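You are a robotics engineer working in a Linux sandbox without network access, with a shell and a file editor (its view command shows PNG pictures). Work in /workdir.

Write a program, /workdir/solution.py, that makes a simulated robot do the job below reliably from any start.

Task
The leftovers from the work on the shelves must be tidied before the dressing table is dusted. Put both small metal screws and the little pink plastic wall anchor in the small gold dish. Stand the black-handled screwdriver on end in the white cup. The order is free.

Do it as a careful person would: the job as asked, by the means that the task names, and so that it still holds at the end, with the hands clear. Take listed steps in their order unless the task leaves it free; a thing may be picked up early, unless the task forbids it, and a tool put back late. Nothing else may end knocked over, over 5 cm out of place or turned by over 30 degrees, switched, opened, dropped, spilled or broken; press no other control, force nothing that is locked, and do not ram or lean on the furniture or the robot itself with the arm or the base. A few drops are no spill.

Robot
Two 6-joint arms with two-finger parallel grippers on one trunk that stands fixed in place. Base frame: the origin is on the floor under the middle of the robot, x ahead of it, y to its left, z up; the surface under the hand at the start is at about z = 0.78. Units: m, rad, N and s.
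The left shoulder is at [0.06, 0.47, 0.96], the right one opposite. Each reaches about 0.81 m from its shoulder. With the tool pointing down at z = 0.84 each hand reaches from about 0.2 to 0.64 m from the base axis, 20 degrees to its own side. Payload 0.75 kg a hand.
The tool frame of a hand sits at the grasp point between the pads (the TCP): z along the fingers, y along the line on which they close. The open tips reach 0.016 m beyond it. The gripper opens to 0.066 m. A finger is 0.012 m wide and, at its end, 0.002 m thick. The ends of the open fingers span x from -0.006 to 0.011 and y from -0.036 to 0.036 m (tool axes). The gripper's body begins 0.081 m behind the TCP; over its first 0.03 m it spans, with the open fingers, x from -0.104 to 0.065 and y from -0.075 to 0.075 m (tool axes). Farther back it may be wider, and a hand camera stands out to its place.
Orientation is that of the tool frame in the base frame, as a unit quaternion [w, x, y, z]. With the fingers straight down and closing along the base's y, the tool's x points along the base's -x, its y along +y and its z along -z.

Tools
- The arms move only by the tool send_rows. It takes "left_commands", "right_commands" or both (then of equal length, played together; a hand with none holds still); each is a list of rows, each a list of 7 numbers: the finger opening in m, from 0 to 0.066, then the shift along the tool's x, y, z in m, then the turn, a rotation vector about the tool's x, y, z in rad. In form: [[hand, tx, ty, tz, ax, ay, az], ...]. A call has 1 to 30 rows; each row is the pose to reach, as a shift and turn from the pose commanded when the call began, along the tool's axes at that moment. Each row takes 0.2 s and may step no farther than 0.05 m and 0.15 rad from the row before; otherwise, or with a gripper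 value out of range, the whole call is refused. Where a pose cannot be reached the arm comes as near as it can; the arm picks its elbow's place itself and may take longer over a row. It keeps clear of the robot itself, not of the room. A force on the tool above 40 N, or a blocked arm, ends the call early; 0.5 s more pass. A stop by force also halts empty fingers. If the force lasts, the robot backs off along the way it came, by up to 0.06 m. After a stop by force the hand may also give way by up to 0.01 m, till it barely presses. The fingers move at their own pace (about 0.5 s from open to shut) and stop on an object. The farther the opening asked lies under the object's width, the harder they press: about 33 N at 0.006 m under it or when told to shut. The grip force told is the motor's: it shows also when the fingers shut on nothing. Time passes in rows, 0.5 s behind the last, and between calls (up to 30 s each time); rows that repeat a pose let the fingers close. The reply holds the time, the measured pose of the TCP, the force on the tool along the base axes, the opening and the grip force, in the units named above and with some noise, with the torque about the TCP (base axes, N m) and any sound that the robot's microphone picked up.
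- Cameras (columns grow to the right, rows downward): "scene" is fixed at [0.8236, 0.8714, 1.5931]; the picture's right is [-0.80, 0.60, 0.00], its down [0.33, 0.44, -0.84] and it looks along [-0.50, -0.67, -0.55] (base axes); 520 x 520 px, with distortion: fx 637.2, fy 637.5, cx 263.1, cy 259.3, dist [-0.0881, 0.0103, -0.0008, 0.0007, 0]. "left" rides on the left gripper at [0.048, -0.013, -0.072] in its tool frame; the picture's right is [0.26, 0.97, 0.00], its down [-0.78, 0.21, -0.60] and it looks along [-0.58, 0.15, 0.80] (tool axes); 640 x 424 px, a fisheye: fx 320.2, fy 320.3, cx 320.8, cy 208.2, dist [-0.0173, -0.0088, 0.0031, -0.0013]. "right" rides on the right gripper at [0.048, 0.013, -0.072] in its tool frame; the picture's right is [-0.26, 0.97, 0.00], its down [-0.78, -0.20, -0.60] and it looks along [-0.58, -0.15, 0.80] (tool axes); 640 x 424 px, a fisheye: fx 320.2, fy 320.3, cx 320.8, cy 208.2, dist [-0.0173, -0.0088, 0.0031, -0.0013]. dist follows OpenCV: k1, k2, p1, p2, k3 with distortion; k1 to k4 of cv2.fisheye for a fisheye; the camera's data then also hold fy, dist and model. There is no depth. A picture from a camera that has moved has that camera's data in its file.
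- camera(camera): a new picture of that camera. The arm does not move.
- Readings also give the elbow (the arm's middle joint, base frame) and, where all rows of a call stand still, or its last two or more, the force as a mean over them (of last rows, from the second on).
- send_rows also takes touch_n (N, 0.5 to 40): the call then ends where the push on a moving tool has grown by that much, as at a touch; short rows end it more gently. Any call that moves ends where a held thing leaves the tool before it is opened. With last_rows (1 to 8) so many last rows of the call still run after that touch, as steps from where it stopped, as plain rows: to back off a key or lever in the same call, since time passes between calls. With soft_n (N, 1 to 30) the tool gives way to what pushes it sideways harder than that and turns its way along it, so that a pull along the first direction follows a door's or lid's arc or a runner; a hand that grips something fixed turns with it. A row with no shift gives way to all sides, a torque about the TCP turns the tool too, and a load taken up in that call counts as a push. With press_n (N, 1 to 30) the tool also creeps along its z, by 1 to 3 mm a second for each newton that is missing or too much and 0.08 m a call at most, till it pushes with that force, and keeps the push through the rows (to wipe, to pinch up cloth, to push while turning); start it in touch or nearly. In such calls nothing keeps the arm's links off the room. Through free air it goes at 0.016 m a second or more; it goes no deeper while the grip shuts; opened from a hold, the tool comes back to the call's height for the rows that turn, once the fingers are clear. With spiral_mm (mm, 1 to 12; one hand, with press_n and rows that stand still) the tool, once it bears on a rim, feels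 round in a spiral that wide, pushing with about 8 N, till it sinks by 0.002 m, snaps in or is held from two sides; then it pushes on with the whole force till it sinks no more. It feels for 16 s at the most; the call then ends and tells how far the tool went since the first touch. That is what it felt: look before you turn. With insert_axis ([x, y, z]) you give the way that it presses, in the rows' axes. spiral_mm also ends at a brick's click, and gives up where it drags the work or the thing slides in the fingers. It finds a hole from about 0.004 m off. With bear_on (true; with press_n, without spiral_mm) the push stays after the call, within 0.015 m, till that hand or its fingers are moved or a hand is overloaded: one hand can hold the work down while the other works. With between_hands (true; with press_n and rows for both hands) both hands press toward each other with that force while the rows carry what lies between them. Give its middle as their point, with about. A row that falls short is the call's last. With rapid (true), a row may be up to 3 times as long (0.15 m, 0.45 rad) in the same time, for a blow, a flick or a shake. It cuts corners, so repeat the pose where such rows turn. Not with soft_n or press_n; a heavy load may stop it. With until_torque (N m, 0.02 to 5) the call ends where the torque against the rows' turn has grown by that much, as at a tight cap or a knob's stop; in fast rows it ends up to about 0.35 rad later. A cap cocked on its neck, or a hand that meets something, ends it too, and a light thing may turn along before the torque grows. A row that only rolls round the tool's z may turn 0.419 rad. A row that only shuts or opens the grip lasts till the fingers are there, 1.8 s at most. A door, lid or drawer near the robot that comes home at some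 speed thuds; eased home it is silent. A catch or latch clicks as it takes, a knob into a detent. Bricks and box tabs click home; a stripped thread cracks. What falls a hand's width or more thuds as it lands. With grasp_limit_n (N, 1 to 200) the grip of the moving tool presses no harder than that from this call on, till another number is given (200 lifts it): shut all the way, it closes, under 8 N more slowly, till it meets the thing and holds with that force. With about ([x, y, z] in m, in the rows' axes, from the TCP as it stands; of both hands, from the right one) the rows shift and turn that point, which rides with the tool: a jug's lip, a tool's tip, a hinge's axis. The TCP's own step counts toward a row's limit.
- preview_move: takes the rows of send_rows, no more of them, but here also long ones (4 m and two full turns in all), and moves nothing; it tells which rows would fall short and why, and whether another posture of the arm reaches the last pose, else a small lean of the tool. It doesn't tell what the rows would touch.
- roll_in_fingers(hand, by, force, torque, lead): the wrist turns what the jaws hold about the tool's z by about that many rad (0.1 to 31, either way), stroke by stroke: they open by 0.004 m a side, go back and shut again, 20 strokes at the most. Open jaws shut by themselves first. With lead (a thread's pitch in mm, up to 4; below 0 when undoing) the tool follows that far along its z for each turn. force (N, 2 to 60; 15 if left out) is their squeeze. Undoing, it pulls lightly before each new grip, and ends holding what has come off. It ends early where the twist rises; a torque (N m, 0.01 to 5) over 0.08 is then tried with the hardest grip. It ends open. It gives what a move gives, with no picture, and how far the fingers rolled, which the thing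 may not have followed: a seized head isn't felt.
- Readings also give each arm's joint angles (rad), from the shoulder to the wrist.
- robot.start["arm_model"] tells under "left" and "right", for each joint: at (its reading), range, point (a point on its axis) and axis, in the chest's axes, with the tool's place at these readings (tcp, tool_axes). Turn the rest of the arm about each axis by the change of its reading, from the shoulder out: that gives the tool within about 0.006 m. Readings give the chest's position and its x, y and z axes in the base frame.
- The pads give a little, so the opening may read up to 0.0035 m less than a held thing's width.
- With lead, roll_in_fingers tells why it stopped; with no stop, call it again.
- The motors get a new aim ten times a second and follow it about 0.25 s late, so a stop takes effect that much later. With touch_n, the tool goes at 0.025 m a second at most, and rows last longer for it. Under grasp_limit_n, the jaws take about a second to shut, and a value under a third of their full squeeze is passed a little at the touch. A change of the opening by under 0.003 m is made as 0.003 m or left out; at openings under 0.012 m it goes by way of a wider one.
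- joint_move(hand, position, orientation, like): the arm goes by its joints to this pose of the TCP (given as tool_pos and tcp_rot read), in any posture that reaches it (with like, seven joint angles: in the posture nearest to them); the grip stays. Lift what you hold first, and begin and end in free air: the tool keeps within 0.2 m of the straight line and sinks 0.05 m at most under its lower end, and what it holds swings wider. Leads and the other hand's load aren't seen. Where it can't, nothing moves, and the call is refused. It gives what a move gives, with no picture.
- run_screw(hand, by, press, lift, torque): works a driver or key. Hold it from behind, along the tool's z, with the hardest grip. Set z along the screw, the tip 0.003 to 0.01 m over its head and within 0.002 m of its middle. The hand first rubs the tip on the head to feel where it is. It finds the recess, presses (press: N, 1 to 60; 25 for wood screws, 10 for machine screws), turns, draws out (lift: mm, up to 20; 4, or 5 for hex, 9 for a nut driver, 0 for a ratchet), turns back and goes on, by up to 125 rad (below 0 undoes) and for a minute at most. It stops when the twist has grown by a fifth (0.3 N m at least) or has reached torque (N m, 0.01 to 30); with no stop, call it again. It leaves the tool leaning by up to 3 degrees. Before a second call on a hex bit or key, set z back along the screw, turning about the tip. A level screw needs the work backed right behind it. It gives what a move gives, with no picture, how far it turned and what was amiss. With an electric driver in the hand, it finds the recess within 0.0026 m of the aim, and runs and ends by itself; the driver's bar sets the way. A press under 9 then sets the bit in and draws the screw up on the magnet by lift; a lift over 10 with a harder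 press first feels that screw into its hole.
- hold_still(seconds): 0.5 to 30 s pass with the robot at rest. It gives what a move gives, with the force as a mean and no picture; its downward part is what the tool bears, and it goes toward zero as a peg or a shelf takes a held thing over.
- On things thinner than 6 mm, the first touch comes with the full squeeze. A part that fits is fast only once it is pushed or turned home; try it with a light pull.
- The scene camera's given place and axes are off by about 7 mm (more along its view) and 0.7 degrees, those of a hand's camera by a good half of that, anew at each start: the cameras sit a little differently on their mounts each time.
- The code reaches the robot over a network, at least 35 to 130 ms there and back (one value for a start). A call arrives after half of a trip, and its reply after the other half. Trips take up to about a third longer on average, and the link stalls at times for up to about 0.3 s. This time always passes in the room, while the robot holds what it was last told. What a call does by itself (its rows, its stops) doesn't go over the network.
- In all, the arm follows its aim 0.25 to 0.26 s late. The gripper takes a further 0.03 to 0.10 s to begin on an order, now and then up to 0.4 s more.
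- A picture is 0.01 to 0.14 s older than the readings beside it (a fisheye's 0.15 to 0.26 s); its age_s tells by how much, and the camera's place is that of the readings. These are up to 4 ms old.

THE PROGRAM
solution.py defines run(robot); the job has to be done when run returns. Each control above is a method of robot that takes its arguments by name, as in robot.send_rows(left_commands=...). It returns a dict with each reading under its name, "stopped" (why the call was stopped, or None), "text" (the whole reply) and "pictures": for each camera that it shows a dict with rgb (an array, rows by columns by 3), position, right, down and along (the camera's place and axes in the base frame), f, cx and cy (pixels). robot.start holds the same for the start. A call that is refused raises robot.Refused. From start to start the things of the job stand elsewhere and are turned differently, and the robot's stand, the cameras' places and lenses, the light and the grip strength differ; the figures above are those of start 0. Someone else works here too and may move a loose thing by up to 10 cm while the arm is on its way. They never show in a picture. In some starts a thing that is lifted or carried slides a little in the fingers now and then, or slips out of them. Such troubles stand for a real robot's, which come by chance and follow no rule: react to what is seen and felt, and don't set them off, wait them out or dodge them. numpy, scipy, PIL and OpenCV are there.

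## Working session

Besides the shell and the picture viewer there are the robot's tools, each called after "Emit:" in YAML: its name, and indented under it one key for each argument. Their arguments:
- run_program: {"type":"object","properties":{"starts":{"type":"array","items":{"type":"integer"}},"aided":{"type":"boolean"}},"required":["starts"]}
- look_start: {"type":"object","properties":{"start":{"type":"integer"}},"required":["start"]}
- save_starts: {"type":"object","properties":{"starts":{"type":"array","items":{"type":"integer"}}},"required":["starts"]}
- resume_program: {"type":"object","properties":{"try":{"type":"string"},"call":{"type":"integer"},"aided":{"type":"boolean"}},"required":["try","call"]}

Start 0 reads:
t: 0.0
left_tool_pos: [0.3472, 0.321, 1.0721]
left_tcp_rot: [-0.004, 0.0, 1.0, 0.002]
left_force: [-1.4, 0.0, 0.3]
left_ft_torque: [0.0, 0.02, -0.02]
left_width: 0.0661
left_grasp_force: 0.1
left_joint angles: [0.478, -0.112, 0.0, 1.66, 0.002, 1.606, 0.478]
left_elbow: [0.083, 0.458, 1.2649]
right_tool_pos: [0.2894, -0.0237, 1.0692]
right_tcp_rot: [-0.003, 0.0, 1.0, -0.006]
right_force: [0.3, -1.1, 0.5]
right_ft_torque: [-0.04, 0.01, -0.01]
right_width: 0.0661
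right_grasp_force: 0.0
right_joint angles: [1.096, 0.611, 0.0, 0.628, 0.002, 1.916, 1.094]
right_elbow: [0.161, -0.2739, 1.1719]
chest position: [-0.0001, -0.0002, 0.96]
chest axes: [[1.0, 0.0, 0.0], [0.0, 1.0, 0.0], [0.0, 0.0, 1.0]]
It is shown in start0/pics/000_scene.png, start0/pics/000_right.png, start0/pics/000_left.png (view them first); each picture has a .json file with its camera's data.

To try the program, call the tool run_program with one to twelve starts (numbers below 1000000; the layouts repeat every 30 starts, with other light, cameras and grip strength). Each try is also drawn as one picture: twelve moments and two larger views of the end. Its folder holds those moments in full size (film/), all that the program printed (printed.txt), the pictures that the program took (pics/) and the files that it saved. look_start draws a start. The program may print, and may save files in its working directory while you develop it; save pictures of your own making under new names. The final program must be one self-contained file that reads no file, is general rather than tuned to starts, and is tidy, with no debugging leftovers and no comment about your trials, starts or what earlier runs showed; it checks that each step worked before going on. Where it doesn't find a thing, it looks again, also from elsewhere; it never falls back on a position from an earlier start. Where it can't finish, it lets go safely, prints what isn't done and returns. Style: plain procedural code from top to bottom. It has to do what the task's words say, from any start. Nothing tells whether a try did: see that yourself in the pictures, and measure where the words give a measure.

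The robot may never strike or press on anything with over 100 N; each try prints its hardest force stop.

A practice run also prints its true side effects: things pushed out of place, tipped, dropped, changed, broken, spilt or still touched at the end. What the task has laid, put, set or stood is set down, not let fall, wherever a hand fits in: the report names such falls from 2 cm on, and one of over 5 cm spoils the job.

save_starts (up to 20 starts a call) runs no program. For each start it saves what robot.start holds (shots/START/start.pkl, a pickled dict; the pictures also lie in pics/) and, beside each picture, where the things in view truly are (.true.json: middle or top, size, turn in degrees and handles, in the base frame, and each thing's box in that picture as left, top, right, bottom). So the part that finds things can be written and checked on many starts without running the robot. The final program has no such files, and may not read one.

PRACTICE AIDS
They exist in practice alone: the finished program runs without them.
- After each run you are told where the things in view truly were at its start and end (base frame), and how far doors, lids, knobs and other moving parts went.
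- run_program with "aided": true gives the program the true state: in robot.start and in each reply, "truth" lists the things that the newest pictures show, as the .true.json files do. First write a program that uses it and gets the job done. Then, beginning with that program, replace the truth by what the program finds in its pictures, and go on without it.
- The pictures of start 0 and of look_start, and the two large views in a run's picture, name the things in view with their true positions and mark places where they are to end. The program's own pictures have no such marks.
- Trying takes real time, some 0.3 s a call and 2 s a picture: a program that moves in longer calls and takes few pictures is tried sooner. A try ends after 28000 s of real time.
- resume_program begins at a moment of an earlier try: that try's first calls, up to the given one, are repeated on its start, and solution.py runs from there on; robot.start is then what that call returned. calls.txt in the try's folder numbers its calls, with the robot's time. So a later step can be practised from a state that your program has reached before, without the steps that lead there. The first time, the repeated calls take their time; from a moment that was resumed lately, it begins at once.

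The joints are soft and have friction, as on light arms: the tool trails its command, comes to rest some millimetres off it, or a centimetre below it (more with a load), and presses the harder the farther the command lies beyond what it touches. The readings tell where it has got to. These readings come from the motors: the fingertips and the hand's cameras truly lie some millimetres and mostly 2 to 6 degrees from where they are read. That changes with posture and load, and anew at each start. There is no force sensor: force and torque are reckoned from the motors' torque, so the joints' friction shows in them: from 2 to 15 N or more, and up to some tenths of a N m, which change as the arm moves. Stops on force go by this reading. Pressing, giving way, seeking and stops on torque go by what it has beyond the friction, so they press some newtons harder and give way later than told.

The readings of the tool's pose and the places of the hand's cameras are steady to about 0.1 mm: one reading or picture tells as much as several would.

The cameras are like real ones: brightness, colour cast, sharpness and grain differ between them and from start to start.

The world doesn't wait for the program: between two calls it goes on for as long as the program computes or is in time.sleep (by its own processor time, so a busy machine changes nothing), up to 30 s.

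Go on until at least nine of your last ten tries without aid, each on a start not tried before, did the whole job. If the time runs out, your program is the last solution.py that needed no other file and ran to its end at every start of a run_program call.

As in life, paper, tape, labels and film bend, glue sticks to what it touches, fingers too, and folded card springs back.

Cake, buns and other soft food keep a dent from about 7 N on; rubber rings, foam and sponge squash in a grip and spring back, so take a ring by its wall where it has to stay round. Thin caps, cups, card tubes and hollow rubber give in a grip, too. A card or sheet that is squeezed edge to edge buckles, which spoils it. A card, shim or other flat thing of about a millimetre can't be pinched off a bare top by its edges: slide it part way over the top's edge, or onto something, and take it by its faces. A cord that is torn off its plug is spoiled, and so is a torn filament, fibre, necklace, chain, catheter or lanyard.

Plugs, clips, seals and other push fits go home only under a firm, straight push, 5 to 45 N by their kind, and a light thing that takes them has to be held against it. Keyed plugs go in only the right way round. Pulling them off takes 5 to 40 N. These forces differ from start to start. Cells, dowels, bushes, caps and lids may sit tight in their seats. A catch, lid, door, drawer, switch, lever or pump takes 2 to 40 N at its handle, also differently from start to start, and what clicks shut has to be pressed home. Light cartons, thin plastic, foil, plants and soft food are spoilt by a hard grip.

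```bash
cd /workdir; ls -laR . | head -50; cat start0/pics/*.json; nproc; free -g; python3 -c "import numpy, scipy, cv2, PIL; print(numpy.__version__, scipy.__version__, cv2.__version__, PIL.__version__)"; pip list 2>/dev/null
```

```text
.:
total 16
drwxr-xr-x  4 agent agent 4096 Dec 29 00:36 .
drwxr-xr-x 22 root  root  4096 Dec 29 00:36 ..
drwxr-xr-x  2 agent agent 4096 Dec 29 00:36 pics
drwxr-xr-x  3 agent agent 4096 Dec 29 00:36 start0

./pics:
total 8
drwxr-xr-x 2 agent agent 4096 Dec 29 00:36 .
drwxr-xr-x 4 agent agent 4096 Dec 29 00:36 ..

./start0:
total 12
drwxr-xr-x 3 agent agent 4096 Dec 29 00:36 .
drwxr-xr-x 4 agent agent 4096 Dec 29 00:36 ..
drwxr-xr-x 2 agent agent 4096 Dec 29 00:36 pics

./start0/pics:
total 1180
drwxr-xr-x 2 agent agent   4096 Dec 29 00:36 .
drwxr-xr-x 3 agent agent   4096 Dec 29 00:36 ..
-rw-r--r-- 1 agent agent    275 Jan  1  1970 000_left.json
-rw-r--r-- 1 agent agent 345278 Jan  1  1970 000_left.png
-rw-r--r-- 1 agent agent    279 Jan  1  1970 000_right.json
-rw-r--r-- 1 agent agent 386030 Jan  1  1970 000_right.png
-rw-r--r-- 1 agent agent    277 Jan  1  1970 000_scene.json
-rw-r--r-- 1 agent agent 449858 Jan  1  1970 000_scene.png
{"position": [0.299, 0.3069, 1.1457], "right": [-0.2567, 0.9665, 0.0056], "down": [0.7821, 0.2043, 0.5888], "along": [0.5679, 0.1555, -0.8083], "f": 320.2, "cx": 320.8, "cy": 208.2, "fy": 320.3, "dist": [-0.0173, -0.0088, 0.0031, -0.0013], "model": "fisheye", "age_s": 0.185}{"position": [0.2417, -0.0097, 1.1413], "right": [0.2546, 0.9669, -0.0152], "down": [0.7811, -0.1963, 0.5927], "along": [0.5701, -0.1628, -0.8053], "f": 320.2, "cx": 320.8, "cy": 208.2, "fy": 320.3, "dist": [-0.0173, -0.0088, 0.0031, -0.0013], "model": "fisheye", "age_s": 0.259}{"position": [0.8236, 0.8714, 1.5931], "right": [-0.8009,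 0.5988, 0.0], "down": [0.3273, 0.4377, -0.8375], "along": [-0.5015, -0.6707, -0.5465], "f": 637.2, "cx": 263.1, "cy": 259.3, "fy": 637.5, "dist": [-0.0881, 0.0103, -0.0008, 0.0007, 0], "model": "radial", "age_s": 0.028}2
               total        used        free      shared  buff/cache   available
Mem:               3           0           3           0           0           3
Swap:              0           0           0
2.3.5 1.16.1 4.12.0 12.3.0
```

View /workdir/start0/pics/000_scene.png

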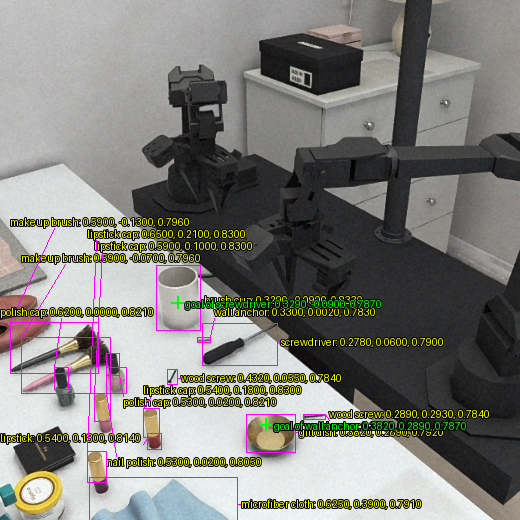

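View /workdir/start0/pics/000_right.png

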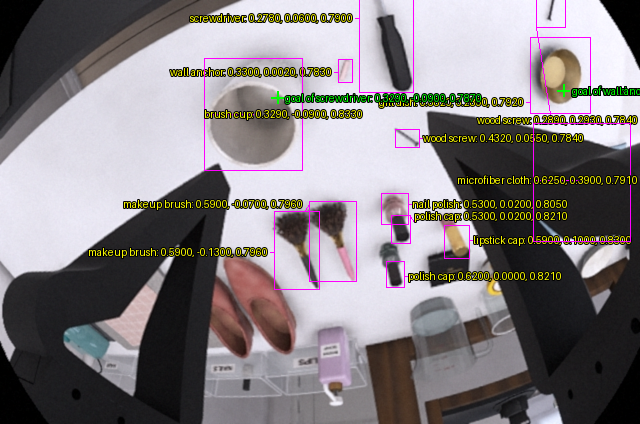

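View /workdir/start0/pics/000_left.png

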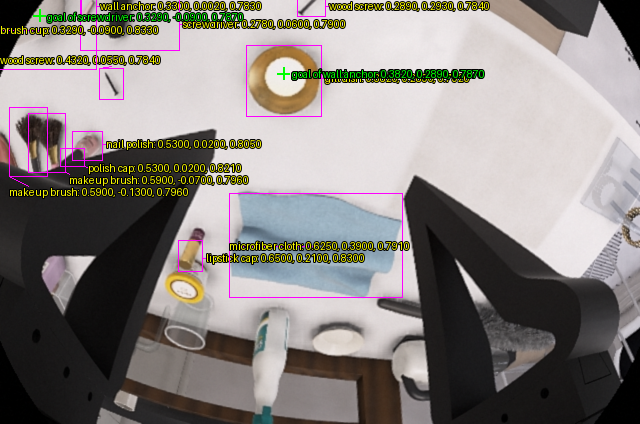

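Emit:
save_starts:
  starts: [0,1,2,3,4,5,6,7,8,9,10,11,12,13,14,15,16,17,18,19]

```text
shots/0: start.pkl, pics/000_scene.true.json, pics/000_right.true.json, pics/000_left.true.json
shots/1: start.pkl, pics/000_scene.true.json, pics/000_right.true.json, pics/000_left.true.json
shots/2: start.pkl, pics/000_scene.true.json, pics/000_right.true.json, pics/000_left.true.json
shots/3: start.pkl, pics/000_scene.true.json, pics/000_right.true.json, pics/000_left.true.json
shots/4: start.pkl, pics/000_scene.true.json, pics/000_right.true.json, pics/000_left.true.json
shots/5: start.pkl, pics/000_scene.true.json, pics/000_right.true.json, pics/000_left.true.json
shots/6: start.pkl, pics/000_scene.true.json, pics/000_right.true.json, pics/000_left.true.json
shots/7: start.pkl, pics/000_scene.true.json, pics/000_right.true.json, pics/000_left.true.json
shots/8: start.pkl, pics/000_scene.true.json, pics/000_right.true.json, pics/000_left.true.json
shots/9: start.pkl, pics/000_scene.true.json, pics/000_right.true.json, pics/000_left.true.json
shots/10: start.pkl, pics/000_scene.true.json, pics/000_right.true.json, pics/000_left.true.json
shots/11: start.pkl, pics/000_scene.true.json, pics/000_right.true.json, pics/000_left.true.json
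shots/12: start.pkl, pics/000_scene.true.json, pics/000_right.true.json, pics/000_left.true.json
shots/13: start.pkl, pics/000_scene.true.json, pics/000_right.true.json, pics/000_left.true.json
shots/14: start.pkl, pics/000_scene.true.json, pics/000_right.true.json, pics/000_left.true.json
shots/15: start.pkl, pics/000_scene.true.json, pics/000_right.true.json, pics/000_left.true.json
shots/16: start.pkl, pics/000_scene.true.json, pics/000_right.true.json, pics/000_left.true.json
shots/17: start.pkl, pics/000_scene.true.json, pics/000_right.true.json, pics/000_left.true.json
shots/18: start.pkl, pics/000_scene.true.json, pics/000_right.true.json, pics/000_left.true.json
shots/19: start.pkl, pics/000_scene.true.json, pics/000_right.true.json, pics/000_left.true.json
```

```bash
cd /workdir; ls shots/0 shots/0/pics; cat shots/0/pics/000_scene.true.json; echo; python3 -c "
import pickle
s=pickle.load(open('shots/0/start.pkl','rb'))
for k,v in s.items():
    if k=='pictures':
        for c,p in v.items():
            print(c,{a:(b if a!='rgb' else b.shape) for a,b in p.items()})
    else: print(k,repr(v))
"
```

```text
shots/0:
pics
start.pkl

shots/0/pics:
000_left.json
000_left.png
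000_left.true.json
000_right.json
000_right.png
000_right.true.json
000_scene.json
000_scene.png
000_scene.true.json
{"time_s": 0.0, "things": [{"name": "wood screw", "centre": [0.289, 0.293, 0.784], "size": [0.038, 0.008, 0.009], "yaw": 154.0, "tilt": 9, "foot_top_z": [0.778, 0.789], "box": [303, 414, 325, 419]}, {"name": "gilt dish", "centre": [0.382, 0.289, 0.792], "size": [0.08, 0.08, 0.024], "yaw": -149.0, "tilt": 0, "foot_top_z": [0.78, 0.804], "box": [246, 414, 295, 452]}, {"name": "wood screw", "centre": [0.432, 0.055, 0.784], "size": [0.038, 0.008, 0.009], "yaw": -138.0, "tilt": 9, "foot_top_z": [0.778, 0.789], "box": [167, 369, 177, 384]}, {"name": "wall anchor", "centre": [0.33, 0.002, 0.783], "size": [0.026, 0.007, 0.007], "yaw": -33.0, "tilt": 0, "foot_top_z": [0.78, 0.787], "box": [197, 337, 210, 342]}, {"name": "screwdriver", "centre": [0.278, 0.06, 0.79], "size": [0.178, 0.024, 0.022], "yaw": -179.0, "tilt": 9, "foot_top_z": [0.777, 0.803], "box": [202, 323, 277, 365]}, {"name": "brush cup", "centre": [0.329, -0.09, 0.833], "size": [0.084, 0.08, 0.105], "yaw": 143.0, "tilt": 0, "foot_top_z": [0.78, 0.885], "box": [156, 265, 200, 330]}, {"name": "polish cap", "centre": [0.53, 0.02, 0.821], "size": [0.019, 0.019, 0.068], "yaw": 90.0, "tilt": 0, "foot_top_z": [0.787, 0.855], "box": [106, 353, 119, 375]}, {"name": "lipstick cap", "centre": [0.54, 0.18, 0.83], "size": [0.021, 0.021, 0.044], "yaw": 90.0, "tilt": 0, "foot_top_z": [0.808, 0.852], "box": [143, 408, 159, 437]}, {"name": "lipstick", "centre": [0.54, 0.18, 0.814], "size": [0.021, 0.021, 0.068], "yaw": 90.0, "tilt": 0, "foot_top_z": [0.78, 0.848], "box": [147, 433, 161, 449]}, {"name": "nail polish", "centre": [0.53, 0.02, 0.805], "size": [0.033, 0.033, 0.051], "yaw": 90.0, "tilt": 0, "foot_top_z": [0.78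, 0.831], "box": [106, 367, 126, 393]}, {"name": "makeup brush", "centre": [0.59, -0.07, 0.796], "size": [0.173, 0.031, 0.031], "yaw": -180.0, "tilt": 0, "foot_top_z": [0.78, 0.811], "box": [21, 337, 110, 393]}, {"name": "lipstick cap", "centre": [0.59, 0.1, 0.83], "size": [0.021, 0.021, 0.044], "yaw": 90.0, "tilt": 0, "foot_top_z": [0.808, 0.852], "box": [94, 393, 110, 421]}, {"name": "lipstick cap", "centre": [0.65, 0.21, 0.83], "size": [0.021, 0.021, 0.044], "yaw": 90.0, "tilt": 0, "foot_top_z": [0.808, 0.852], "box": [87, 451, 106, 482]}, {"name": "microfiber cloth", "centre": [0.625, 0.39, 0.791], "corners": [[0.533, 0.501, 0.783], [0.554, 0.263, 0.785], [0.695, 0.277, 0.807], [0.713, 0.514, 0.784]], "top_z": 0.818, "own_corners": [[0.693, 0.281, 0.783], [0.713, 0.514, 0.784], [0.533, 0.501, 0.783], [0.554, 0.263, 0.785]], "lies_open": 0.69, "box": [89, 477, 237, 528]}, {"name": "makeup brush", "centre": [0.59, -0.13, 0.796], "size": [0.173, 0.031, 0.031], "yaw": 176.0, "tilt": 0, "foot_top_z": [0.78, 0.811], "box": [10, 322, 98, 373]}, {"name": "polish cap", "centre": [0.62, 0.0, 0.821], "size": [0.019, 0.019, 0.068], "yaw": 110.0, "tilt": 0, "foot_top_z": [0.787, 0.855], "box": [54, 367, 68, 389]}]}
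stopped None
text 't: 0.0\nleft_tool_pos: [0.3472, 0.321, 1.0721]\nleft_tcp_rot: [-0.004, 0.0, 1.0, 0.002]\nleft_force: [-1.4, 0.0, 0.3]\nleft_ft_torque: [0.0, 0.02, -0.02]\nleft_width: 0.0661\nleft_grasp_force: 0.1\nleft_joint angles: [0.478, -0.112, 0.0, 1.66, 0.002, 1.606, 0.478]\nleft_elbow: [0.083, 0.458, 1.2649]\nright_tool_pos: [0.2894, -0.0237, 1.0692]\nright_tcp_rot: [-0.003, 0.0, 1.0, -0.006]\nright_force: [0.3, -1.1, 0.5]\nright_ft_torque: [-0.04, 0.01, -0.01]\nright_width: 0.0661\nright_grasp_force: 0.0\nright_joint angles: [1.096, 0.611, 0.0, 0.628, 0.002, 1.916, 1.094]\nright_elbow: [0.161, -0.2739, 1.1719]\nchest position: [-0.0001, -0.0002, 0.96]\nchest axes: [[1.0, 0.0, 0.0], [0.0, 1.0, 0.0], [0.0, 0.0, 1.0]]'
t 0.0
left_tool_pos [0.3472, 0.321, 1.0721]
left_tcp_rot [-0.004, 0.0, 1.0, 0.002]
left_force [-1.4, 0.0, 0.3]
left_ft_torque [0.0, 0.02, -0.02]
left_width 0.0661
left_grasp_force 0.1
left_joint angles [0.478, -0.112, 0.0, 1.66, 0.002, 1.606, 0.478]
left_elbow [0.083, 0.458, 1.2649]
right_tool_pos [0.2894, -0.0237, 1.0692]
right_tcp_rot [-0.003, 0.0, 1.0, -0.006]
right_force [0.3, -1.1, 0.5]
right_ft_torque [-0.04, 0.01, -0.01]
right_width 0.0661
right_grasp_force 0.0
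right_joint angles [1.096, 0.611, 0.0, 0.628, 0.002, 1.916, 1.094]
right_elbow [0.161, -0.2739, 1.1719]
chest position [-0.0001, -0.0002, 0.96]
chest axes [[1.0, 0.0, 0.0], [0.0, 1.0, 0.0], [0.0, 0.0, 1.0]]
scene {'position': array([0.8236, 0.8714, 1.5931]), 'right': array([-0.8009,  0.5988,  0.    ]), 'down': array([ 0.3273,  0.4377, -0.8375]), 'along': array([-0.5015, -0.6707, -0.5465]), 'f': 637.2, 'cx': 263.1, 'cy': 259.3, 'fy': 637.5, 'dist': array([-0.0881,  0.0103, -0.0008,  0.0007,  0.    ]), 'model': 'radial', 'age_s': 0.028, 'rgb': (520, 520, 3)}
right {'position': array([ 0.2417, -0.0097,  1.1413]), 'right': array([ 0.2546,  0.9669, -0.0152]), 'down': array([ 0.7811, -0.1963,  0.5927]), 'along': array([ 0.5701, -0.1628, -0.8053]), 'f': 320.2, 'cx': 320.8, 'cy': 208.2, 'fy': 320.3, 'dist': array([-0.0173, -0.0088,  0.0031, -0.0013]), 'model': 'fisheye', 'age_s': 0.259, 'rgb': (424, 640, 3)}
left {'position': array([0.299 , 0.3069, 1.1457]), 'right': array([-0.2567,  0.9665,  0.0056]), 'down': array([0.7821, 0.2043, 0.5888]), 'along': array([ 0.5679,  0.1555, -0.8083]), 'f': 320.2, 'cx': 320.8, 'cy': 208.2, 'fy': 320.3, 'dist': array([-0.0173, -0.0088,  0.0031, -0.0013]), 'model': 'fisheye', 'age_s': 0.185, 'rgb': (424, 640, 3)}
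arm_model {'left': {'at': [0.47822, -0.1124, 0.0, 1.65928, 0.00157, 1.605, 0.47735], 'range': [[-3.05433, 3.05433], [-1.81514, 1.22173], [0.0, 0.0], [0.03491, 3.10669], [-3.05433, 3.05433], [-1.8326, 2.19911], [-3.05433, 3.05433]], 'point': [[0.06, 0.47, -0.048], [0.06, 0.47, 0.0], [0.06, 0.47, 0.0], [0.0826, 0.4583, 0.3048], [0.2602, 0.3663, 0.3096], [0.3489, 0.3203, 0.312], [0.3479, 0.3206, 0.2072]], 'axis': [[0.0, 0.0, -1.0], [0.4601, 0.8879, 0.0], [0.0, 0.0, 0.0], [0.4601, 0.8879, 0.0], [-0.8876, 0.46, -0.0239], [0.4602, 0.8878, -0.0016], [0.0098, -0.0033, 0.9999]], 'slides': [False, False, False, False, False, False, False], 'tcp': [0.347, 0.3209, 0.1122], 'tool_axes': [[-1.0, 0.0, 0.009], [0.0, 1.0, 0.0033], [-0.009, 0.0033, -1.0]]}, 'right': {'at': [1.09589, 0.61104, 0.0, 0.62919, 0.00105, 1.91602, 1.0945], 'range': [[-3.05433, 3.05433], [-1.81514, 1.22173], [0.0, 0.0], [0.03491, 3.10669], [-3.05433, 3.05433], [-1.8326, 2.19911], [-3.05433, 3.05433]], 'point': [[0.06, -0.47, -0.0481], [0.06, -0.47, 0.0], [0.06, -0.47, 0.0], [0.161, -0.2736, 0.2115], [0.2475, -0.1053, 0.2765], [0.2908, -0.0212, 0.3089], [0.29, -0.0225, 0.2042]], 'axis': [[0.0, 0.0, 1.0], [-0.8893, 0.4573, 0.0], [0.0, 0.0, 0.0], [-0.8893, 0.4573, 0.0], [0.4325, 0.8412, 0.3246], [-0.8895, 0.457, 0.0009], [-0.0075, -0.0126, -0.9999]], 'slides': [False, False, False, False, False, False, False], 'tcp': [0.2893, -0.0237, 0.1092], 'tool_axes': [[-1.0, -0.0008, 0.0067], [-0.0009, 0.9999, -0.0126], [-0.0067, -0.0126, -0.9999]]}}
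```

Emit:
save_starts:
  starts: [20,21,22,23,24,25,26,27,28,29,30,31,32,33,34,35,36,37,38,39]

```text
shots/20: start.pkl, pics/000_scene.true.json, pics/000_right.true.json, pics/000_left.true.json
shots/21: start.pkl, pics/000_scene.true.json, pics/000_right.true.json, pics/000_left.true.json
shots/22: start.pkl, pics/000_scene.true.json, pics/000_right.true.json, pics/000_left.true.json
shots/23: start.pkl, pics/000_scene.true.json, pics/000_right.true.json, pics/000_left.true.json
shots/24: start.pkl, pics/000_scene.true.json, pics/000_right.true.json, pics/000_left.true.json
shots/25: start.pkl, pics/000_scene.true.json, pics/000_right.true.json, pics/000_left.true.json
shots/26: start.pkl, pics/000_scene.true.json, pics/000_right.true.json, pics/000_left.true.json
shots/27: start.pkl, pics/000_scene.true.json, pics/000_right.true.json, pics/000_left.true.json
shots/28: start.pkl, pics/000_scene.true.json, pics/000_right.true.json, pics/000_left.true.json
shots/29: start.pkl, pics/000_scene.true.json, pics/000_right.true.json, pics/000_left.true.json
shots/30: start.pkl, pics/000_scene.true.json, pics/000_right.true.json, pics/000_left.true.json
shots/31: start.pkl, pics/000_scene.true.json, pics/000_right.true.json, pics/000_left.true.json
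shots/32: start.pkl, pics/000_scene.true.json, pics/000_right.true.json, pics/000_left.true.json
shots/33: start.pkl, pics/000_scene.true.json, pics/000_right.true.json, pics/000_left.true.json
shots/34: start.pkl, pics/000_scene.true.json, pics/000_right.true.json, pics/000_left.true.json
shots/35: start.pkl, pics/000_scene.true.json, pics/000_right.true.json, pics/000_left.true.json
shots/36: start.pkl, pics/000_scene.true.json, pics/000_right.true.json, pics/000_left.true.json
shots/37: start.pkl, pics/000_scene.true.json, pics/000_right.true.json, pics/000_left.true.json
shots/38: start.pkl, pics/000_scene.true.json, pics/000_right.true.json, pics/000_left.true.json
shots/39: start.pkl, pics/000_scene.true.json, pics/000_right.true.json, pics/000_left.true.json
```

```bash
cd /workdir; mkdir -p dev view; cat > dev/summ.py <<'E'
import json,pickle,sys,numpy as np
for i in range(40):
    s=pickle.load(open(f'shots/{i}/start.pkl','rb'))
    th={}
    for c in ['scene','left','right']:
        for t in json.load(open(f'shots/{i}/pics/000_{c}.true.json'))['things']:
            th.setdefault((t['name'],tuple(t['centre'])),[t,''])[1]+=c[0]
    print(i,'L',s['left_tool_pos'],'R',s['right_tool_pos'],'cam',s['pictures']['scene']['position'],s['pictures']['scene']['along'], s['chest position'])
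    for (n,c),(t,v) in sorted(th.items()):
        if n in('wood screw','gilt dish','wall anchor','screwdriver','brush cup'):
            print('    ',n,c,t['size'],t['yaw'],t['foot_top_z'],v)
    print('     other',[(n,c[:2]) for (n,c) in sorted(th) if n not in('wood screw','gilt dish','wall anchor','screwdriver','brush cup') and 'cap' not in n])
E
python3 dev/summ.py | head -120
```

```text
0 L [0.3472, 0.321, 1.0721] R [0.2894, -0.0237, 1.0692] cam [0.8236 0.8714 1.5931] [-0.5015 -0.6707 -0.5465] [-0.0001, -0.0002, 0.96]
     brush cup (0.329, -0.09, 0.833) [0.084, 0.08, 0.105] 143.0 [0.78, 0.885] slr
     gilt dish (0.382, 0.289, 0.792) [0.08, 0.08, 0.024] -149.0 [0.78, 0.804] slr
     screwdriver (0.278, 0.06, 0.79) [0.178, 0.024, 0.022] -179.0 [0.777, 0.803] slr
     wall anchor (0.33, 0.002, 0.783) [0.026, 0.007, 0.007] -33.0 [0.78, 0.787] slr
     wood screw (0.289, 0.293, 0.784) [0.038, 0.008, 0.009] 154.0 [0.778, 0.789] slr
     wood screw (0.432, 0.055, 0.784) [0.038, 0.008, 0.009] -138.0 [0.778, 0.789] slr
     other [('lipstick', (0.54, 0.18)), ('makeup brush', (0.59, -0.13)), ('makeup brush', (0.59, -0.07)), ('microfiber cloth', (0.625, 0.39)), ('nail polish', (0.53, 0.02))]
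1 L [0.2986, 0.1914, 1.1065] R [0.2809, -0.0709, 1.0702] cam [ 0.8479 -0.3428  1.941 ] [-0.4666  0.3071 -0.8295] [0.0001, 0.0002, 0.96]
     brush cup (0.431, -0.176, 0.833) [0.084, 0.08, 0.105] 63.0 [0.78, 0.885] slr
     gilt dish (0.342, 0.324, 0.792) [0.08, 0.08, 0.024] -106.0 [0.78, 0.804] slr
     screwdriver (0.39, -0.054, 0.79) [0.178, 0.024, 0.022] 150.0 [0.777, 0.803] slr
     wall anchor (0.418, 0.06, 0.783) [0.026, 0.007, 0.007] 94.0 [0.78, 0.787] slr
     wood screw (0.325, 0.031, 0.784) [0.038, 0.008, 0.009] -31.0 [0.778, 0.789] slr
     wood screw (0.522, 0.085, 0.784) [0.038, 0.008, 0.009] -64.0 [0.778, 0.789] slr
     other [('lipstick', (0.59, 0.13)), ('makeup brush', (0.64, -0.18)), ('makeup brush', (0.64, -0.12)), ('middle table drawer', (0.469, -0.051)), ('nail polish', (0.58, -0.03))]
2 L [0.3361, 0.2507, 1.1093] R [0.2862, -0.0448, 1.0698] cam [-0.2285  0.4736  1.509 ] [ 0.5208 -0.5282 -0.6706] [-0.0001, -0.0001, 0.9599]
     brush cup (0.283, -0.161, 0.833) [0.084, 0.08, 0.105] -69.0 [0.78, 0.885] slr
     gilt dish (0.311, 0.261, 0.792) [0.08, 0.08, 0.024] 31.0 [0.78, 0.804] slr
     screwdriver (0.409, -0.121, 0.79) [0.178, 0.024, 0.022] -56.0 [0.777, 0.803] slr
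     wall anchor (0.413, 0.168, 0.783) [0.026, 0.007, 0.007] -138.0 [0.78, 0.787] slr
     wood screw (0.274, 0.058, 0.784) [0.038, 0.008, 0.009] -98.0 [0.778, 0.789] slr
     wood screw (0.486, 0.212, 0.784) [0.038, 0.008, 0.009] 23.0 [0.778, 0.789] slr
     other [('lipstick', (0.54, 0.18)), ('lipstick', (0.59, 0.1)), ('makeup brush', (0.59, -0.13)), ('makeup brush', (0.59, -0.07)), ('nail polish', (0.53, 0.02))]
3 L [0.3123, 0.1679, 1.0983] R [0.2792, -0.0794, 1.0705] cam [0.7459 0.0932 1.6241] [-0.5262 -0.0534 -0.8487] [-0.0003, 0.0, 0.9599]
     brush cup (0.418, -0.127, 0.833) [0.084, 0.08, 0.105] -165.0 [0.78, 0.885] slr
     gilt dish (0.429, 0.263, 0.792) [0.08, 0.08, 0.024] -21.0 [0.78, 0.804] slr
     screwdriver (0.448, 0.039, 0.79) [0.178, 0.024, 0.022] 90.0 [0.777, 0.803] slr
     wall anchor (0.339, 0.0, 0.783) [0.026, 0.007, 0.007] -37.0 [0.78, 0.787] slr
     wood screw (0.351, 0.067, 0.784) [0.038, 0.008, 0.009] 34.0 [0.778, 0.789] slr
     wood screw (0.515, 0.026, 0.784) [0.038, 0.008, 0.009] 95.0 [0.778, 0.789] slr
     other [('lipstick', (0.59, 0.13)), ('makeup brush', (0.64, -0.18)), ('makeup brush', (0.64, -0.12)), ('middle table drawer', (0.469, -0.051)), ('nail polish', (0.58, -0.03))]
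4 L [0.2716, 0.1028, 1.0711] R [0.3083, -0.1744, 1.0714] cam [ 0.3332 -0.7148  1.396 ] [-0.093   0.8255 -0.5567] [0.0001, -0.0, 0.9601]
     brush cup (0.314, -0.243, 0.833) [0.084, 0.08, 0.105] 154.0 [0.78, 0.885] slr
     gilt dish (0.433, 0.255, 0.792) [0.08, 0.08, 0.024] -7.0 [0.78, 0.804] slr
     screwdriver (0.413, -0.152, 0.79) [0.178, 0.024, 0.022] -80.0 [0.777, 0.803] slr
     wall anchor (0.359, 0.007, 0.783) [0.026, 0.007, 0.007] 44.0 [0.78, 0.787] slr
     wood screw (0.292, 0.061, 0.784) [0.038, 0.008, 0.009] 76.0 [0.778, 0.789] slr
     wood screw (0.426, -0.024, 0.784) [0.038, 0.008, 0.009] -121.0 [0.778, 0.789] slr
     other [('lipstick', (0.54, 0.13)), ('lipstick', (0.59, 0.05)), ('makeup brush', (0.59, -0.18)), ('makeup brush', (0.59, -0.12)), ('nail polish', (0.53, -0.03)), ('nail polish', (0.62, -0.05))]
5 L [0.3151, 0.1624, 1.071] R [0.2667, -0.1145, 1.072] cam [0.7561 0.3265 1.5766] [-0.5173 -0.4132 -0.7495] [-0.0001, -0.0001, 0.9601]
     brush cup (0.422, -0.268, 0.833) [0.084, 0.08, 0.105] 83.0 [0.78, 0.885] slr
     gilt dish (0.428, 0.227, 0.792) [0.08, 0.08, 0.024] -41.0 [0.78, 0.804] slr
     screwdriver (0.269, 0.087, 0.79) [0.178, 0.024, 0.022] 116.0 [0.777, 0.803] slr
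     wall anchor (0.328, -0.096, 0.783) [0.026, 0.007, 0.007] -111.0 [0.78, 0.787] slr
     wood screw (0.452, 0.101, 0.784) [0.038, 0.008, 0.009] -143.0 [0.778, 0.789] slr
     wood screw (0.526, 0.165, 0.784) [0.038, 0.008, 0.009] 169.0 [0.778, 0.789] slr
     other [('lipstick', (0.54, 0.13)), ('lipstick', (0.59, 0.05)), ('lipstick', (0.65, 0.16)), ('makeup brush', (0.59, -0.18)), ('makeup brush', (0.59, -0.12)), ('nail polish', (0.53, -0.03))]
6 L [0.3553, 0.2206, 1.0717] R [0.2822, -0.0658, 1.0697] cam [ 0.8315 -0.5007  1.3979] [-0.5725  0.5662 -0.593 ] [0.0001, 0.0, 0.9599]
     brush cup (0.477, -0.227, 0.833) [0.084, 0.08, 0.105] 60.0 [0.78, 0.885] slr
     gilt dish (0.456, 0.255, 0.792) [0.08, 0.08, 0.024] 84.0 [0.78, 0.804] slr
     screwdriver (0.401, -0.109, 0.79) [0.178, 0.024, 0.022] -13.0 [0.777, 0.803] slr
     wall anchor (0.408, 0.058, 0.783) [0.026, 0.007, 0.007] -92.0 [0.78, 0.787] slr
     wood screw (0.418, 0.164, 0.784) [0.038, 0.008, 0.009] 83.0 [0.778, 0.789] slr
     wood screw (0.546, 0.223, 0.784) [0.038, 0.008, 0.009] -40.0 [0.778, 0.789] slr
     other [('lipstick', (0.54, 0.18)), ('lipstick', (0.59, 0.1)), ('lipstick', (0.65, 0.21)), ('makeup brush', (0.59, -0.13)), ('makeup brush', (0.59, -0.07)), ('nail polish', (0.53, 0.02))]
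7 L [0.3149, 0.2762, 1.1669] R [0.2892, -0.0167, 1.0701] cam [ 0.6429 -0.6022  1.9719] [-0.2829  0.4547 -0.8446] [-0.0, 0.0001, 0.9599]
     brush cup (0.39, -0.28, 0.833) [0.084, 0.08, 0.105] 149.0 [0.78, 0.885] slr
     gilt dish (0.377, 0.305, 0.792) [0.08, 0.08, 0.024] -30.0 [0.78, 0.804] slr
     screwdriver (0.438, 0.083, 0.79) [0.178, 0.024, 0.022] 11.0 [0.777, 0.803] slr
     wall anchor (0.264, 0.128, 0.783) [0.026, 0.007, 0.007] 150.0 [0.78, 0.787] slr
     wood screw (0.274, 0.17, 0.784) [0.038, 0.008, 0.009] 29.0 [0.778, 0.789] slr
     wood screw (0.533, 0.236, 0.784) [0.038, 0.008, 0.009] -139.0 [0.778, 0.789] slr
     other [('lipstick', (0.54, 0.18)), ('lipstick', (0.59, 0.1)), ('makeup brush', (0.59, -0.13)), ('makeup brush', (0.59, -0.07)), ('middle table drawer', (0.419, -0.001)), ('nail polish', (0.53, 0.02))]
8 L [0.2777, 0.0857, 1.094] R [0.3148, -0.1628, 1.0717] cam [ 0.3006 -0.7763  1.4329] [ 0.0473  0.8123 -0.5813] [0.0, 0.0, 0.96]
     brush cup (0.476, -0.324, 0.833) [0.084, 0.08, 0.105] -4.0 [0.78, 0.885] slr
     gilt dish (0.476, 0.098, 0.792) [0.08, 0.08, 0.024] -12.0 [0.78, 0.804] slr
     screwdriver (0.38, -0.083, 0.79) [0.178, 0.024, 0.022] -168.0 [0.777, 0.803] slr
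     wall anchor (0.34, -0.027, 0.783) [0.026, 0.007, 0.007] -35.0 [0.78, 0.787] slr
     wood screw (0.401, 0.005, 0.784) [0.038, 0.008, 0.009] 81.0 [0.778, 0.789] slr
     wood screw (0.443, -0.007, 0.784) [0.038, 0.008, 0.009] 68.0 [0.778, 0.789] slr
     other [('lipstick', (0.59, 0.13)), ('makeup brush', (0.64, -0.18)), ('makeup brush', (0.64, -0.12)), ('middle table drawer', (0.469, -0.051)), ('nail polish', (0.58, -0.03))]
9 L [0.2601, 0.1288, 1.1008] R [0.2777, -0.0839, 1.0704] cam [0.7096 0.501  1.4845] [-0.5461 -0.554  -0.6284] [-0.0, 0.0001, 0.9599]
     brush cup (0.287, -0.29, 0.833) [0.084, 0.08, 0.105] 55.0 [0.78, 0.885] slr
     gilt dish (0.401, 0.272, 0.792) [0.08, 0.08, 0.024] 114.0 [0.78, 0.804] slr
     screwdriver (0.425, -0.155, 0.79) [0.178, 0.024, 0.022] 89.0 [0.777, 0.803] slr
     wall anchor (0.319, -0.072, 0.783) [0.026, 0.007, 0.007] -131.0 [0.78, 0.787] slr
     wood screw (0.377, 0.156, 0.784) [0.038, 0.008, 0.009] -104.0 [0.778, 0.789] slr
     wood screw (0.425, 0.184, 0.784) [0.038, 0.008, 0.009] 107.0 [0.778, 0.789] slr
     other [('lipstick', (0.54, 0.08)), ('lipstick', (0.59, 0.0)), ('makeup brush', (0.59, -0.23)), ('makeup brush', (0.59, -0.17)), ('middle table drawer', (0.419, -0.101)), ('nail polish', (0.53, -0.08))]
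10 L [0.269, 0.1082, 1.0711] R [0.2711, -0.1031, 1.0712] cam [0.7529 0.1239 1.6318] [-0.5241 -0.1728 -0.8339] [-0.0001, -0.0002, 0.9599]
     brush cup (0.351, -0.29, 0.833) [0.084, 0.08, 0.105] -165.0 [0.78, 0.885] slr
     gilt dish (0.282, 0.256, 0.792) [0.08, 0.08, 0.024] -94.0 [0.78, 0.804] slr
     screwdriver (0.4, -0.095, 0.79) [0.178, 0.024, 0.022] 17.0 [0.777, 0.803] slr
     wall anchor (0.263, 0.037, 0.783) [0.026, 0.007, 0.007] -125.0 [0.78, 0.787] slr
     wood screw (0.367, 0.028, 0.784) [0.038, 0.008, 0.009] 10.0 [0.778, 0.789] slr
     wood screw (0.485, 0.131, 0.784) [0.038, 0.008, 0.009] 61.0 [0.778, 0.789] slr
     other [('lipstick', (0.54, 0.08)), ('lipstick', (0.59, 0.0)), ('makeup brush', (0.59, -0.23)), ('makeup brush', (0.59, -0.17)), ('middle table drawer', (0.419, -0.101)), ('nail polish', (0.53, -0.08))]
11 L [0.2699, 0.1056, 1.0716] R [0.2711, -0.1028, 1.0708] cam [1.0071 0.6545 1.5893] [-0.6445 -0.5439 -0.5374] [0.0, -0.0001, 0.9601]
     brush cup (0.283, -0.195, 0.833) [0.084, 0.08, 0.105] -36.0 [0.78, 0.885] slr
     gilt dish (0.405, 0.221, 0.792) [0.08, 0.08, 0.024] 13.0 [0.78, 0.804] slr
     screwdriver (0.351, 0.015, 0.79) [0.178, 0.024, 0.022] 129.0 [0.777, 0.803] slr
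     wall anchor (0.452, -0.061, 0.783) [0.026, 0.007, 0.007] 101.0 [0.78, 0.787] slr
     wood screw (0.441, 0.067, 0.784) [0.038, 0.008, 0.009] 72.0 [0.778, 0.789] slr
     wood screw (0.48, 0.019, 0.784) [0.038, 0.008, 0.009] 162.0 [0.778, 0.789] slr
     other [('lipstick', (0.54, 0.08)), ('lipstick', (0.59, 0.0)), ('makeup brush', (0.59, -0.23)), ('makeup brush', (0.59, -0.17)), ('middle table drawer', (0.419, -0.101)), ('nail polish', (0.53, -0.08))]
12 L [0.2956, 0.1962, 1.1257] R [0.2814, -0.071, 1.0703] cam [ 0.6852 -0.2741  1.5655] [-0.4903  0.3931 -0.7779] [-0.0002, 0.0002, 0.9602]
     brush cup (0.383, -0.167, 0.833) [0.084, 0.08, 0.105] 98.0 [0.78, 0.885] slr
     gilt dish (0.305, 0.224, 0.792) [0.08, 0.08, 0.024] 131.0 [0.78, 0.804] slr
     screwdriver (0.429, 0.071, 0.79) [0.178, 0.024, 0.022] 80.0 [0.777, 0.803] slr
     wall anchor (0.348, -0.037, 0.783) [0.026, 0.007, 0.007] -65.0 [0.78, 0.787] slr
     wood screw (0.299, 0.092, 0.784) [0.038, 0.008, 0.009] 89.0 [0.778, 0.789] slr
     wood screw (0.495, 0.074, 0.784) [0.038, 0.008, 0.009] -157.0 [0.778, 0.789] slr
     other [('lipstick', (0.54, 0.18)), ('makeup brush', (0.59, -0.13)), ('makeup brush', (0.59, -0.07)), ('middle table drawer', (0.419, -0.001)), ('nail polish', (0.53, 0.02)), ('nail polish', (0.62, 0.0))]
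13 L [0.3922, 0.2866, 1.0719] R [0.281, -0.0728, 1.0705] cam [-0.2442  0.3618  1.6043] [ 0.5234 -0.4107 -0.7466] [-0.0, 0.0, 0.9602]
     brush cup (0.277, -0.2, 0.833) [0.084, 0.08, 0.105] -42.0 [0.78, 0.885] slr
     gilt dish (0.323, 0.292, 0.792) [0.08, 0.08, 0.024] -75.0 [0.78, 0.804] slr
     screwdriver (0.362, -0.001, 0.79) [0.178, 0.024, 0.022] 164.0 [0.777, 0.803] slr
     wall anchor (0.303, 0.118, 0.783) [0.026, 0.007, 0.007] -116.0 [0.78, 0.787] slr
     wood screw (0.289, 0.161, 0.784) [0.038, 0.008, 0.009] 37.0 [0.778, 0.789] slr
     wood screw (0.504, 0.102, 0.784) [0.038, 0.008, 0.009] 3.0 [0.778, 0.789] slr
     other [('lipstick', (0.54, 0.18)), ('lipstick', (0.59, 0.1)), ('lipstick', (0.65, 0.21)), ('makeup brush', (0.59, -0.07)), ('microfiber cloth', (0.625, 0.39)), ('nail polish', (0.53, 0.02))]
14 L [0.2646, 0.1195, 1.1201] R [0.3101, -0.1703, 1.0723] cam [0.4515 0.6656 1.4036] [-0.1747 -0.8074 -0.5636] [0.0, -0.0, 0.9599]
     brush cup (0.376, -0.239, 0.833) [0.084, 0.08, 0.105] 116.0 [0.78, 0.885] slr
     gilt dish (0.448, 0.222, 0.792) [0.08, 0.08, 0.024] 125.0 [0.78, 0.804] slr
     screwdriver (0.405, -0.049, 0.79) [0.178, 0.024, 0.022] -170.0 [0.777, 0.803] slr
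     wall anchor (0.442, 0.024, 0.783) [0.026, 0.007, 0.007] 148.0 [0.78, 0.787] slr
     wood screw (0.356, 0.009, 0.784) [0.038, 0.008, 0.009] 40.0 [0.778, 0.789] slr
     wood screw (0.497, 0.01, 0.784) [0.038, 0.008, 0.009] 170.0 [0.778, 0.789] slr
     other [('lipstick', (0.54, 0.13)), ('makeup brush', (0.59, -0.18)), ('makeup brush', (0.59, -0.12)), ('middle table drawer', (0.419, -0.051)), ('nail polish', (0.53, -0.03)), ('nail polish', (0.62, -0.05))]Traceback (most recent call last):
  File "/workdir/dev/summ.py", line 11, in <module>
    print('    ',n,c,t['size'],t['yaw'],t['foot_top_z'],v)
    ~~~~~^^^^^^^^^^^^^^^^^^^^^^^^^^^^^^^^^^^^^^^^^^^^^^^^^
BrokenPipeError: [Errno 32] Broken pipe
```

```bash
cd /workdir; cat > dev/layout.py <<'E'
import json,pickle,sys,numpy as np,cv2
tiles=[]
for i in range(30):
    th={}
    for k in (i,i+30):
      if k>=40 or k!=i: continue
      for c in ['scene','left','right']:
        for t in json.load(open(f'shots/{k}/pics/000_{c}.true.json'))['things']:
            th.setdefault((t['name'],tuple(t['centre'])),[t,''])[1]+=c[0]
    im=np.full((220,330,3),255,np.uint8)
    P=lambda x,y:(int((0.42-y)*400),int((0.70-x)*400))
    for (n,c),(t,v) in th.items():
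        if 'size' not in t or 'drawer' in n: continue
        col={'wood screw':(0,0,0),'gilt dish':(0,160,220),'wall anchor':(200,0,255),'screwdriver':(255,0,0),'brush cup':(0,150,0)}.get(n,(150,150,150))
        if n in('gilt dish','brush cup'):
            cv2.circle(im,P(*c[:2]),16,col,1);continue
        a=np.radians(t['yaw']);u=np.array([np.cos(a),np.sin(a)]);w=np.array([-u[1],u[0]])
        pts=[P(*(np.array(c[:2])+u*t['size'][0]/2*s1+w*t['size'][1]/2*s2)) for s1,s2 in((1,1),(1,-1),(-1,-1),(-1,1))]
        cv2.polylines(im,[np.array(pts)],True,col,1)
        if n=='screwdriver': cv2.circle(im,P(*(np.array(c[:2])+u*0.089)),3,(0,0,255),-1)
    cv2.putText(im,str(i),(3,15),0,0.5,(0,0,0))
    cv2.line(im,P(0.2,0.42),P(0.2,-0.42),(200,200,200))
    cv2.line(im,P(0.2,0.0),P(0.7,0.0),(230,230,230))
    cv2.rectangle(im,(0,0),(329,219),(0,0,0))
    tiles.append(im)
cv2.imwrite('view/layouts.png',np.vstack([np.hstack(tiles[r*5:r*5+5]) for r in range(6)]))
ims=[cv2.resize(cv2.imread(f'shots/{i}/pics/000_scene.png'),(390,390),interpolation=cv2.INTER_AREA) for i in range(1,13)]
cv2.imwrite('view/scenes.png',np.vstack([np.hstack(ims[r*4:r*4+4]) for r in range(3)]))
E
python3 dev/layout.py; python3 dev/summ.py | grep -A3 -E "^(3[0-3]) " | cut -c1-170
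```

```text
30 L [0.4115, 0.3297, 1.0716] R [0.2856, -0.0525, 1.0697] cam [ 0.9533 -0.4647  1.6968] [-0.5754  0.4887 -0.6559] [-0.0002, -0.0001, 0.9601]
     brush cup (0.329, -0.09, 0.833) [0.084, 0.08, 0.105] 143.0 [0.78, 0.885] slr
     gilt dish (0.382, 0.289, 0.792) [0.08, 0.08, 0.024] -149.0 [0.78, 0.804] slr
     screwdriver (0.278, 0.06, 0.79) [0.178, 0.024, 0.022] -179.0 [0.777, 0.803] slr
--
31 L [0.3182, 0.1561, 1.0712] R [0.2743, -0.095, 1.0708] cam [0.8373 0.1154 1.6118] [-0.621  -0.0797 -0.7798] [0.0, 0.0002, 0.9599]
     brush cup (0.431, -0.176, 0.833) [0.084, 0.08, 0.105] 63.0 [0.78, 0.885] slr
     gilt dish (0.342, 0.324, 0.792) [0.08, 0.08, 0.024] -106.0 [0.78, 0.804] slr
     screwdriver (0.39, -0.054, 0.79) [0.178, 0.024, 0.022] 150.0 [0.777, 0.803] slr
--
32 L [0.3082, 0.1752, 1.072] R [0.2803, -0.0741, 1.0704] cam [0.7053 0.2467 1.6731] [-0.5114 -0.2663 -0.817 ] [0.0, -0.0, 0.96]
     brush cup (0.283, -0.161, 0.833) [0.084, 0.08, 0.105] -69.0 [0.78, 0.885] slr
     gilt dish (0.311, 0.261, 0.792) [0.08, 0.08, 0.024] 31.0 [0.78, 0.804] slr
     screwdriver (0.409, -0.12, 0.79) [0.178, 0.024, 0.022] -56.0 [0.777, 0.803] slr
--
33 L [0.3165, 0.16, 1.0712] R [0.2745, -0.0941, 1.0709] cam [0.6479 0.5108 1.5212] [-0.434  -0.5627 -0.7035] [0.0002, 0.0001, 0.96]
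     brush cup (0.418, -0.127, 0.833) [0.084, 0.08, 0.105] -165.0 [0.78, 0.885] slr
     gilt dish (0.429, 0.263, 0.792) [0.08, 0.08, 0.024] -21.0 [0.78, 0.804] slr
     screwdriver (0.448, 0.039, 0.79) [0.178, 0.024, 0.022] 90.0 [0.777, 0.803] slr
```

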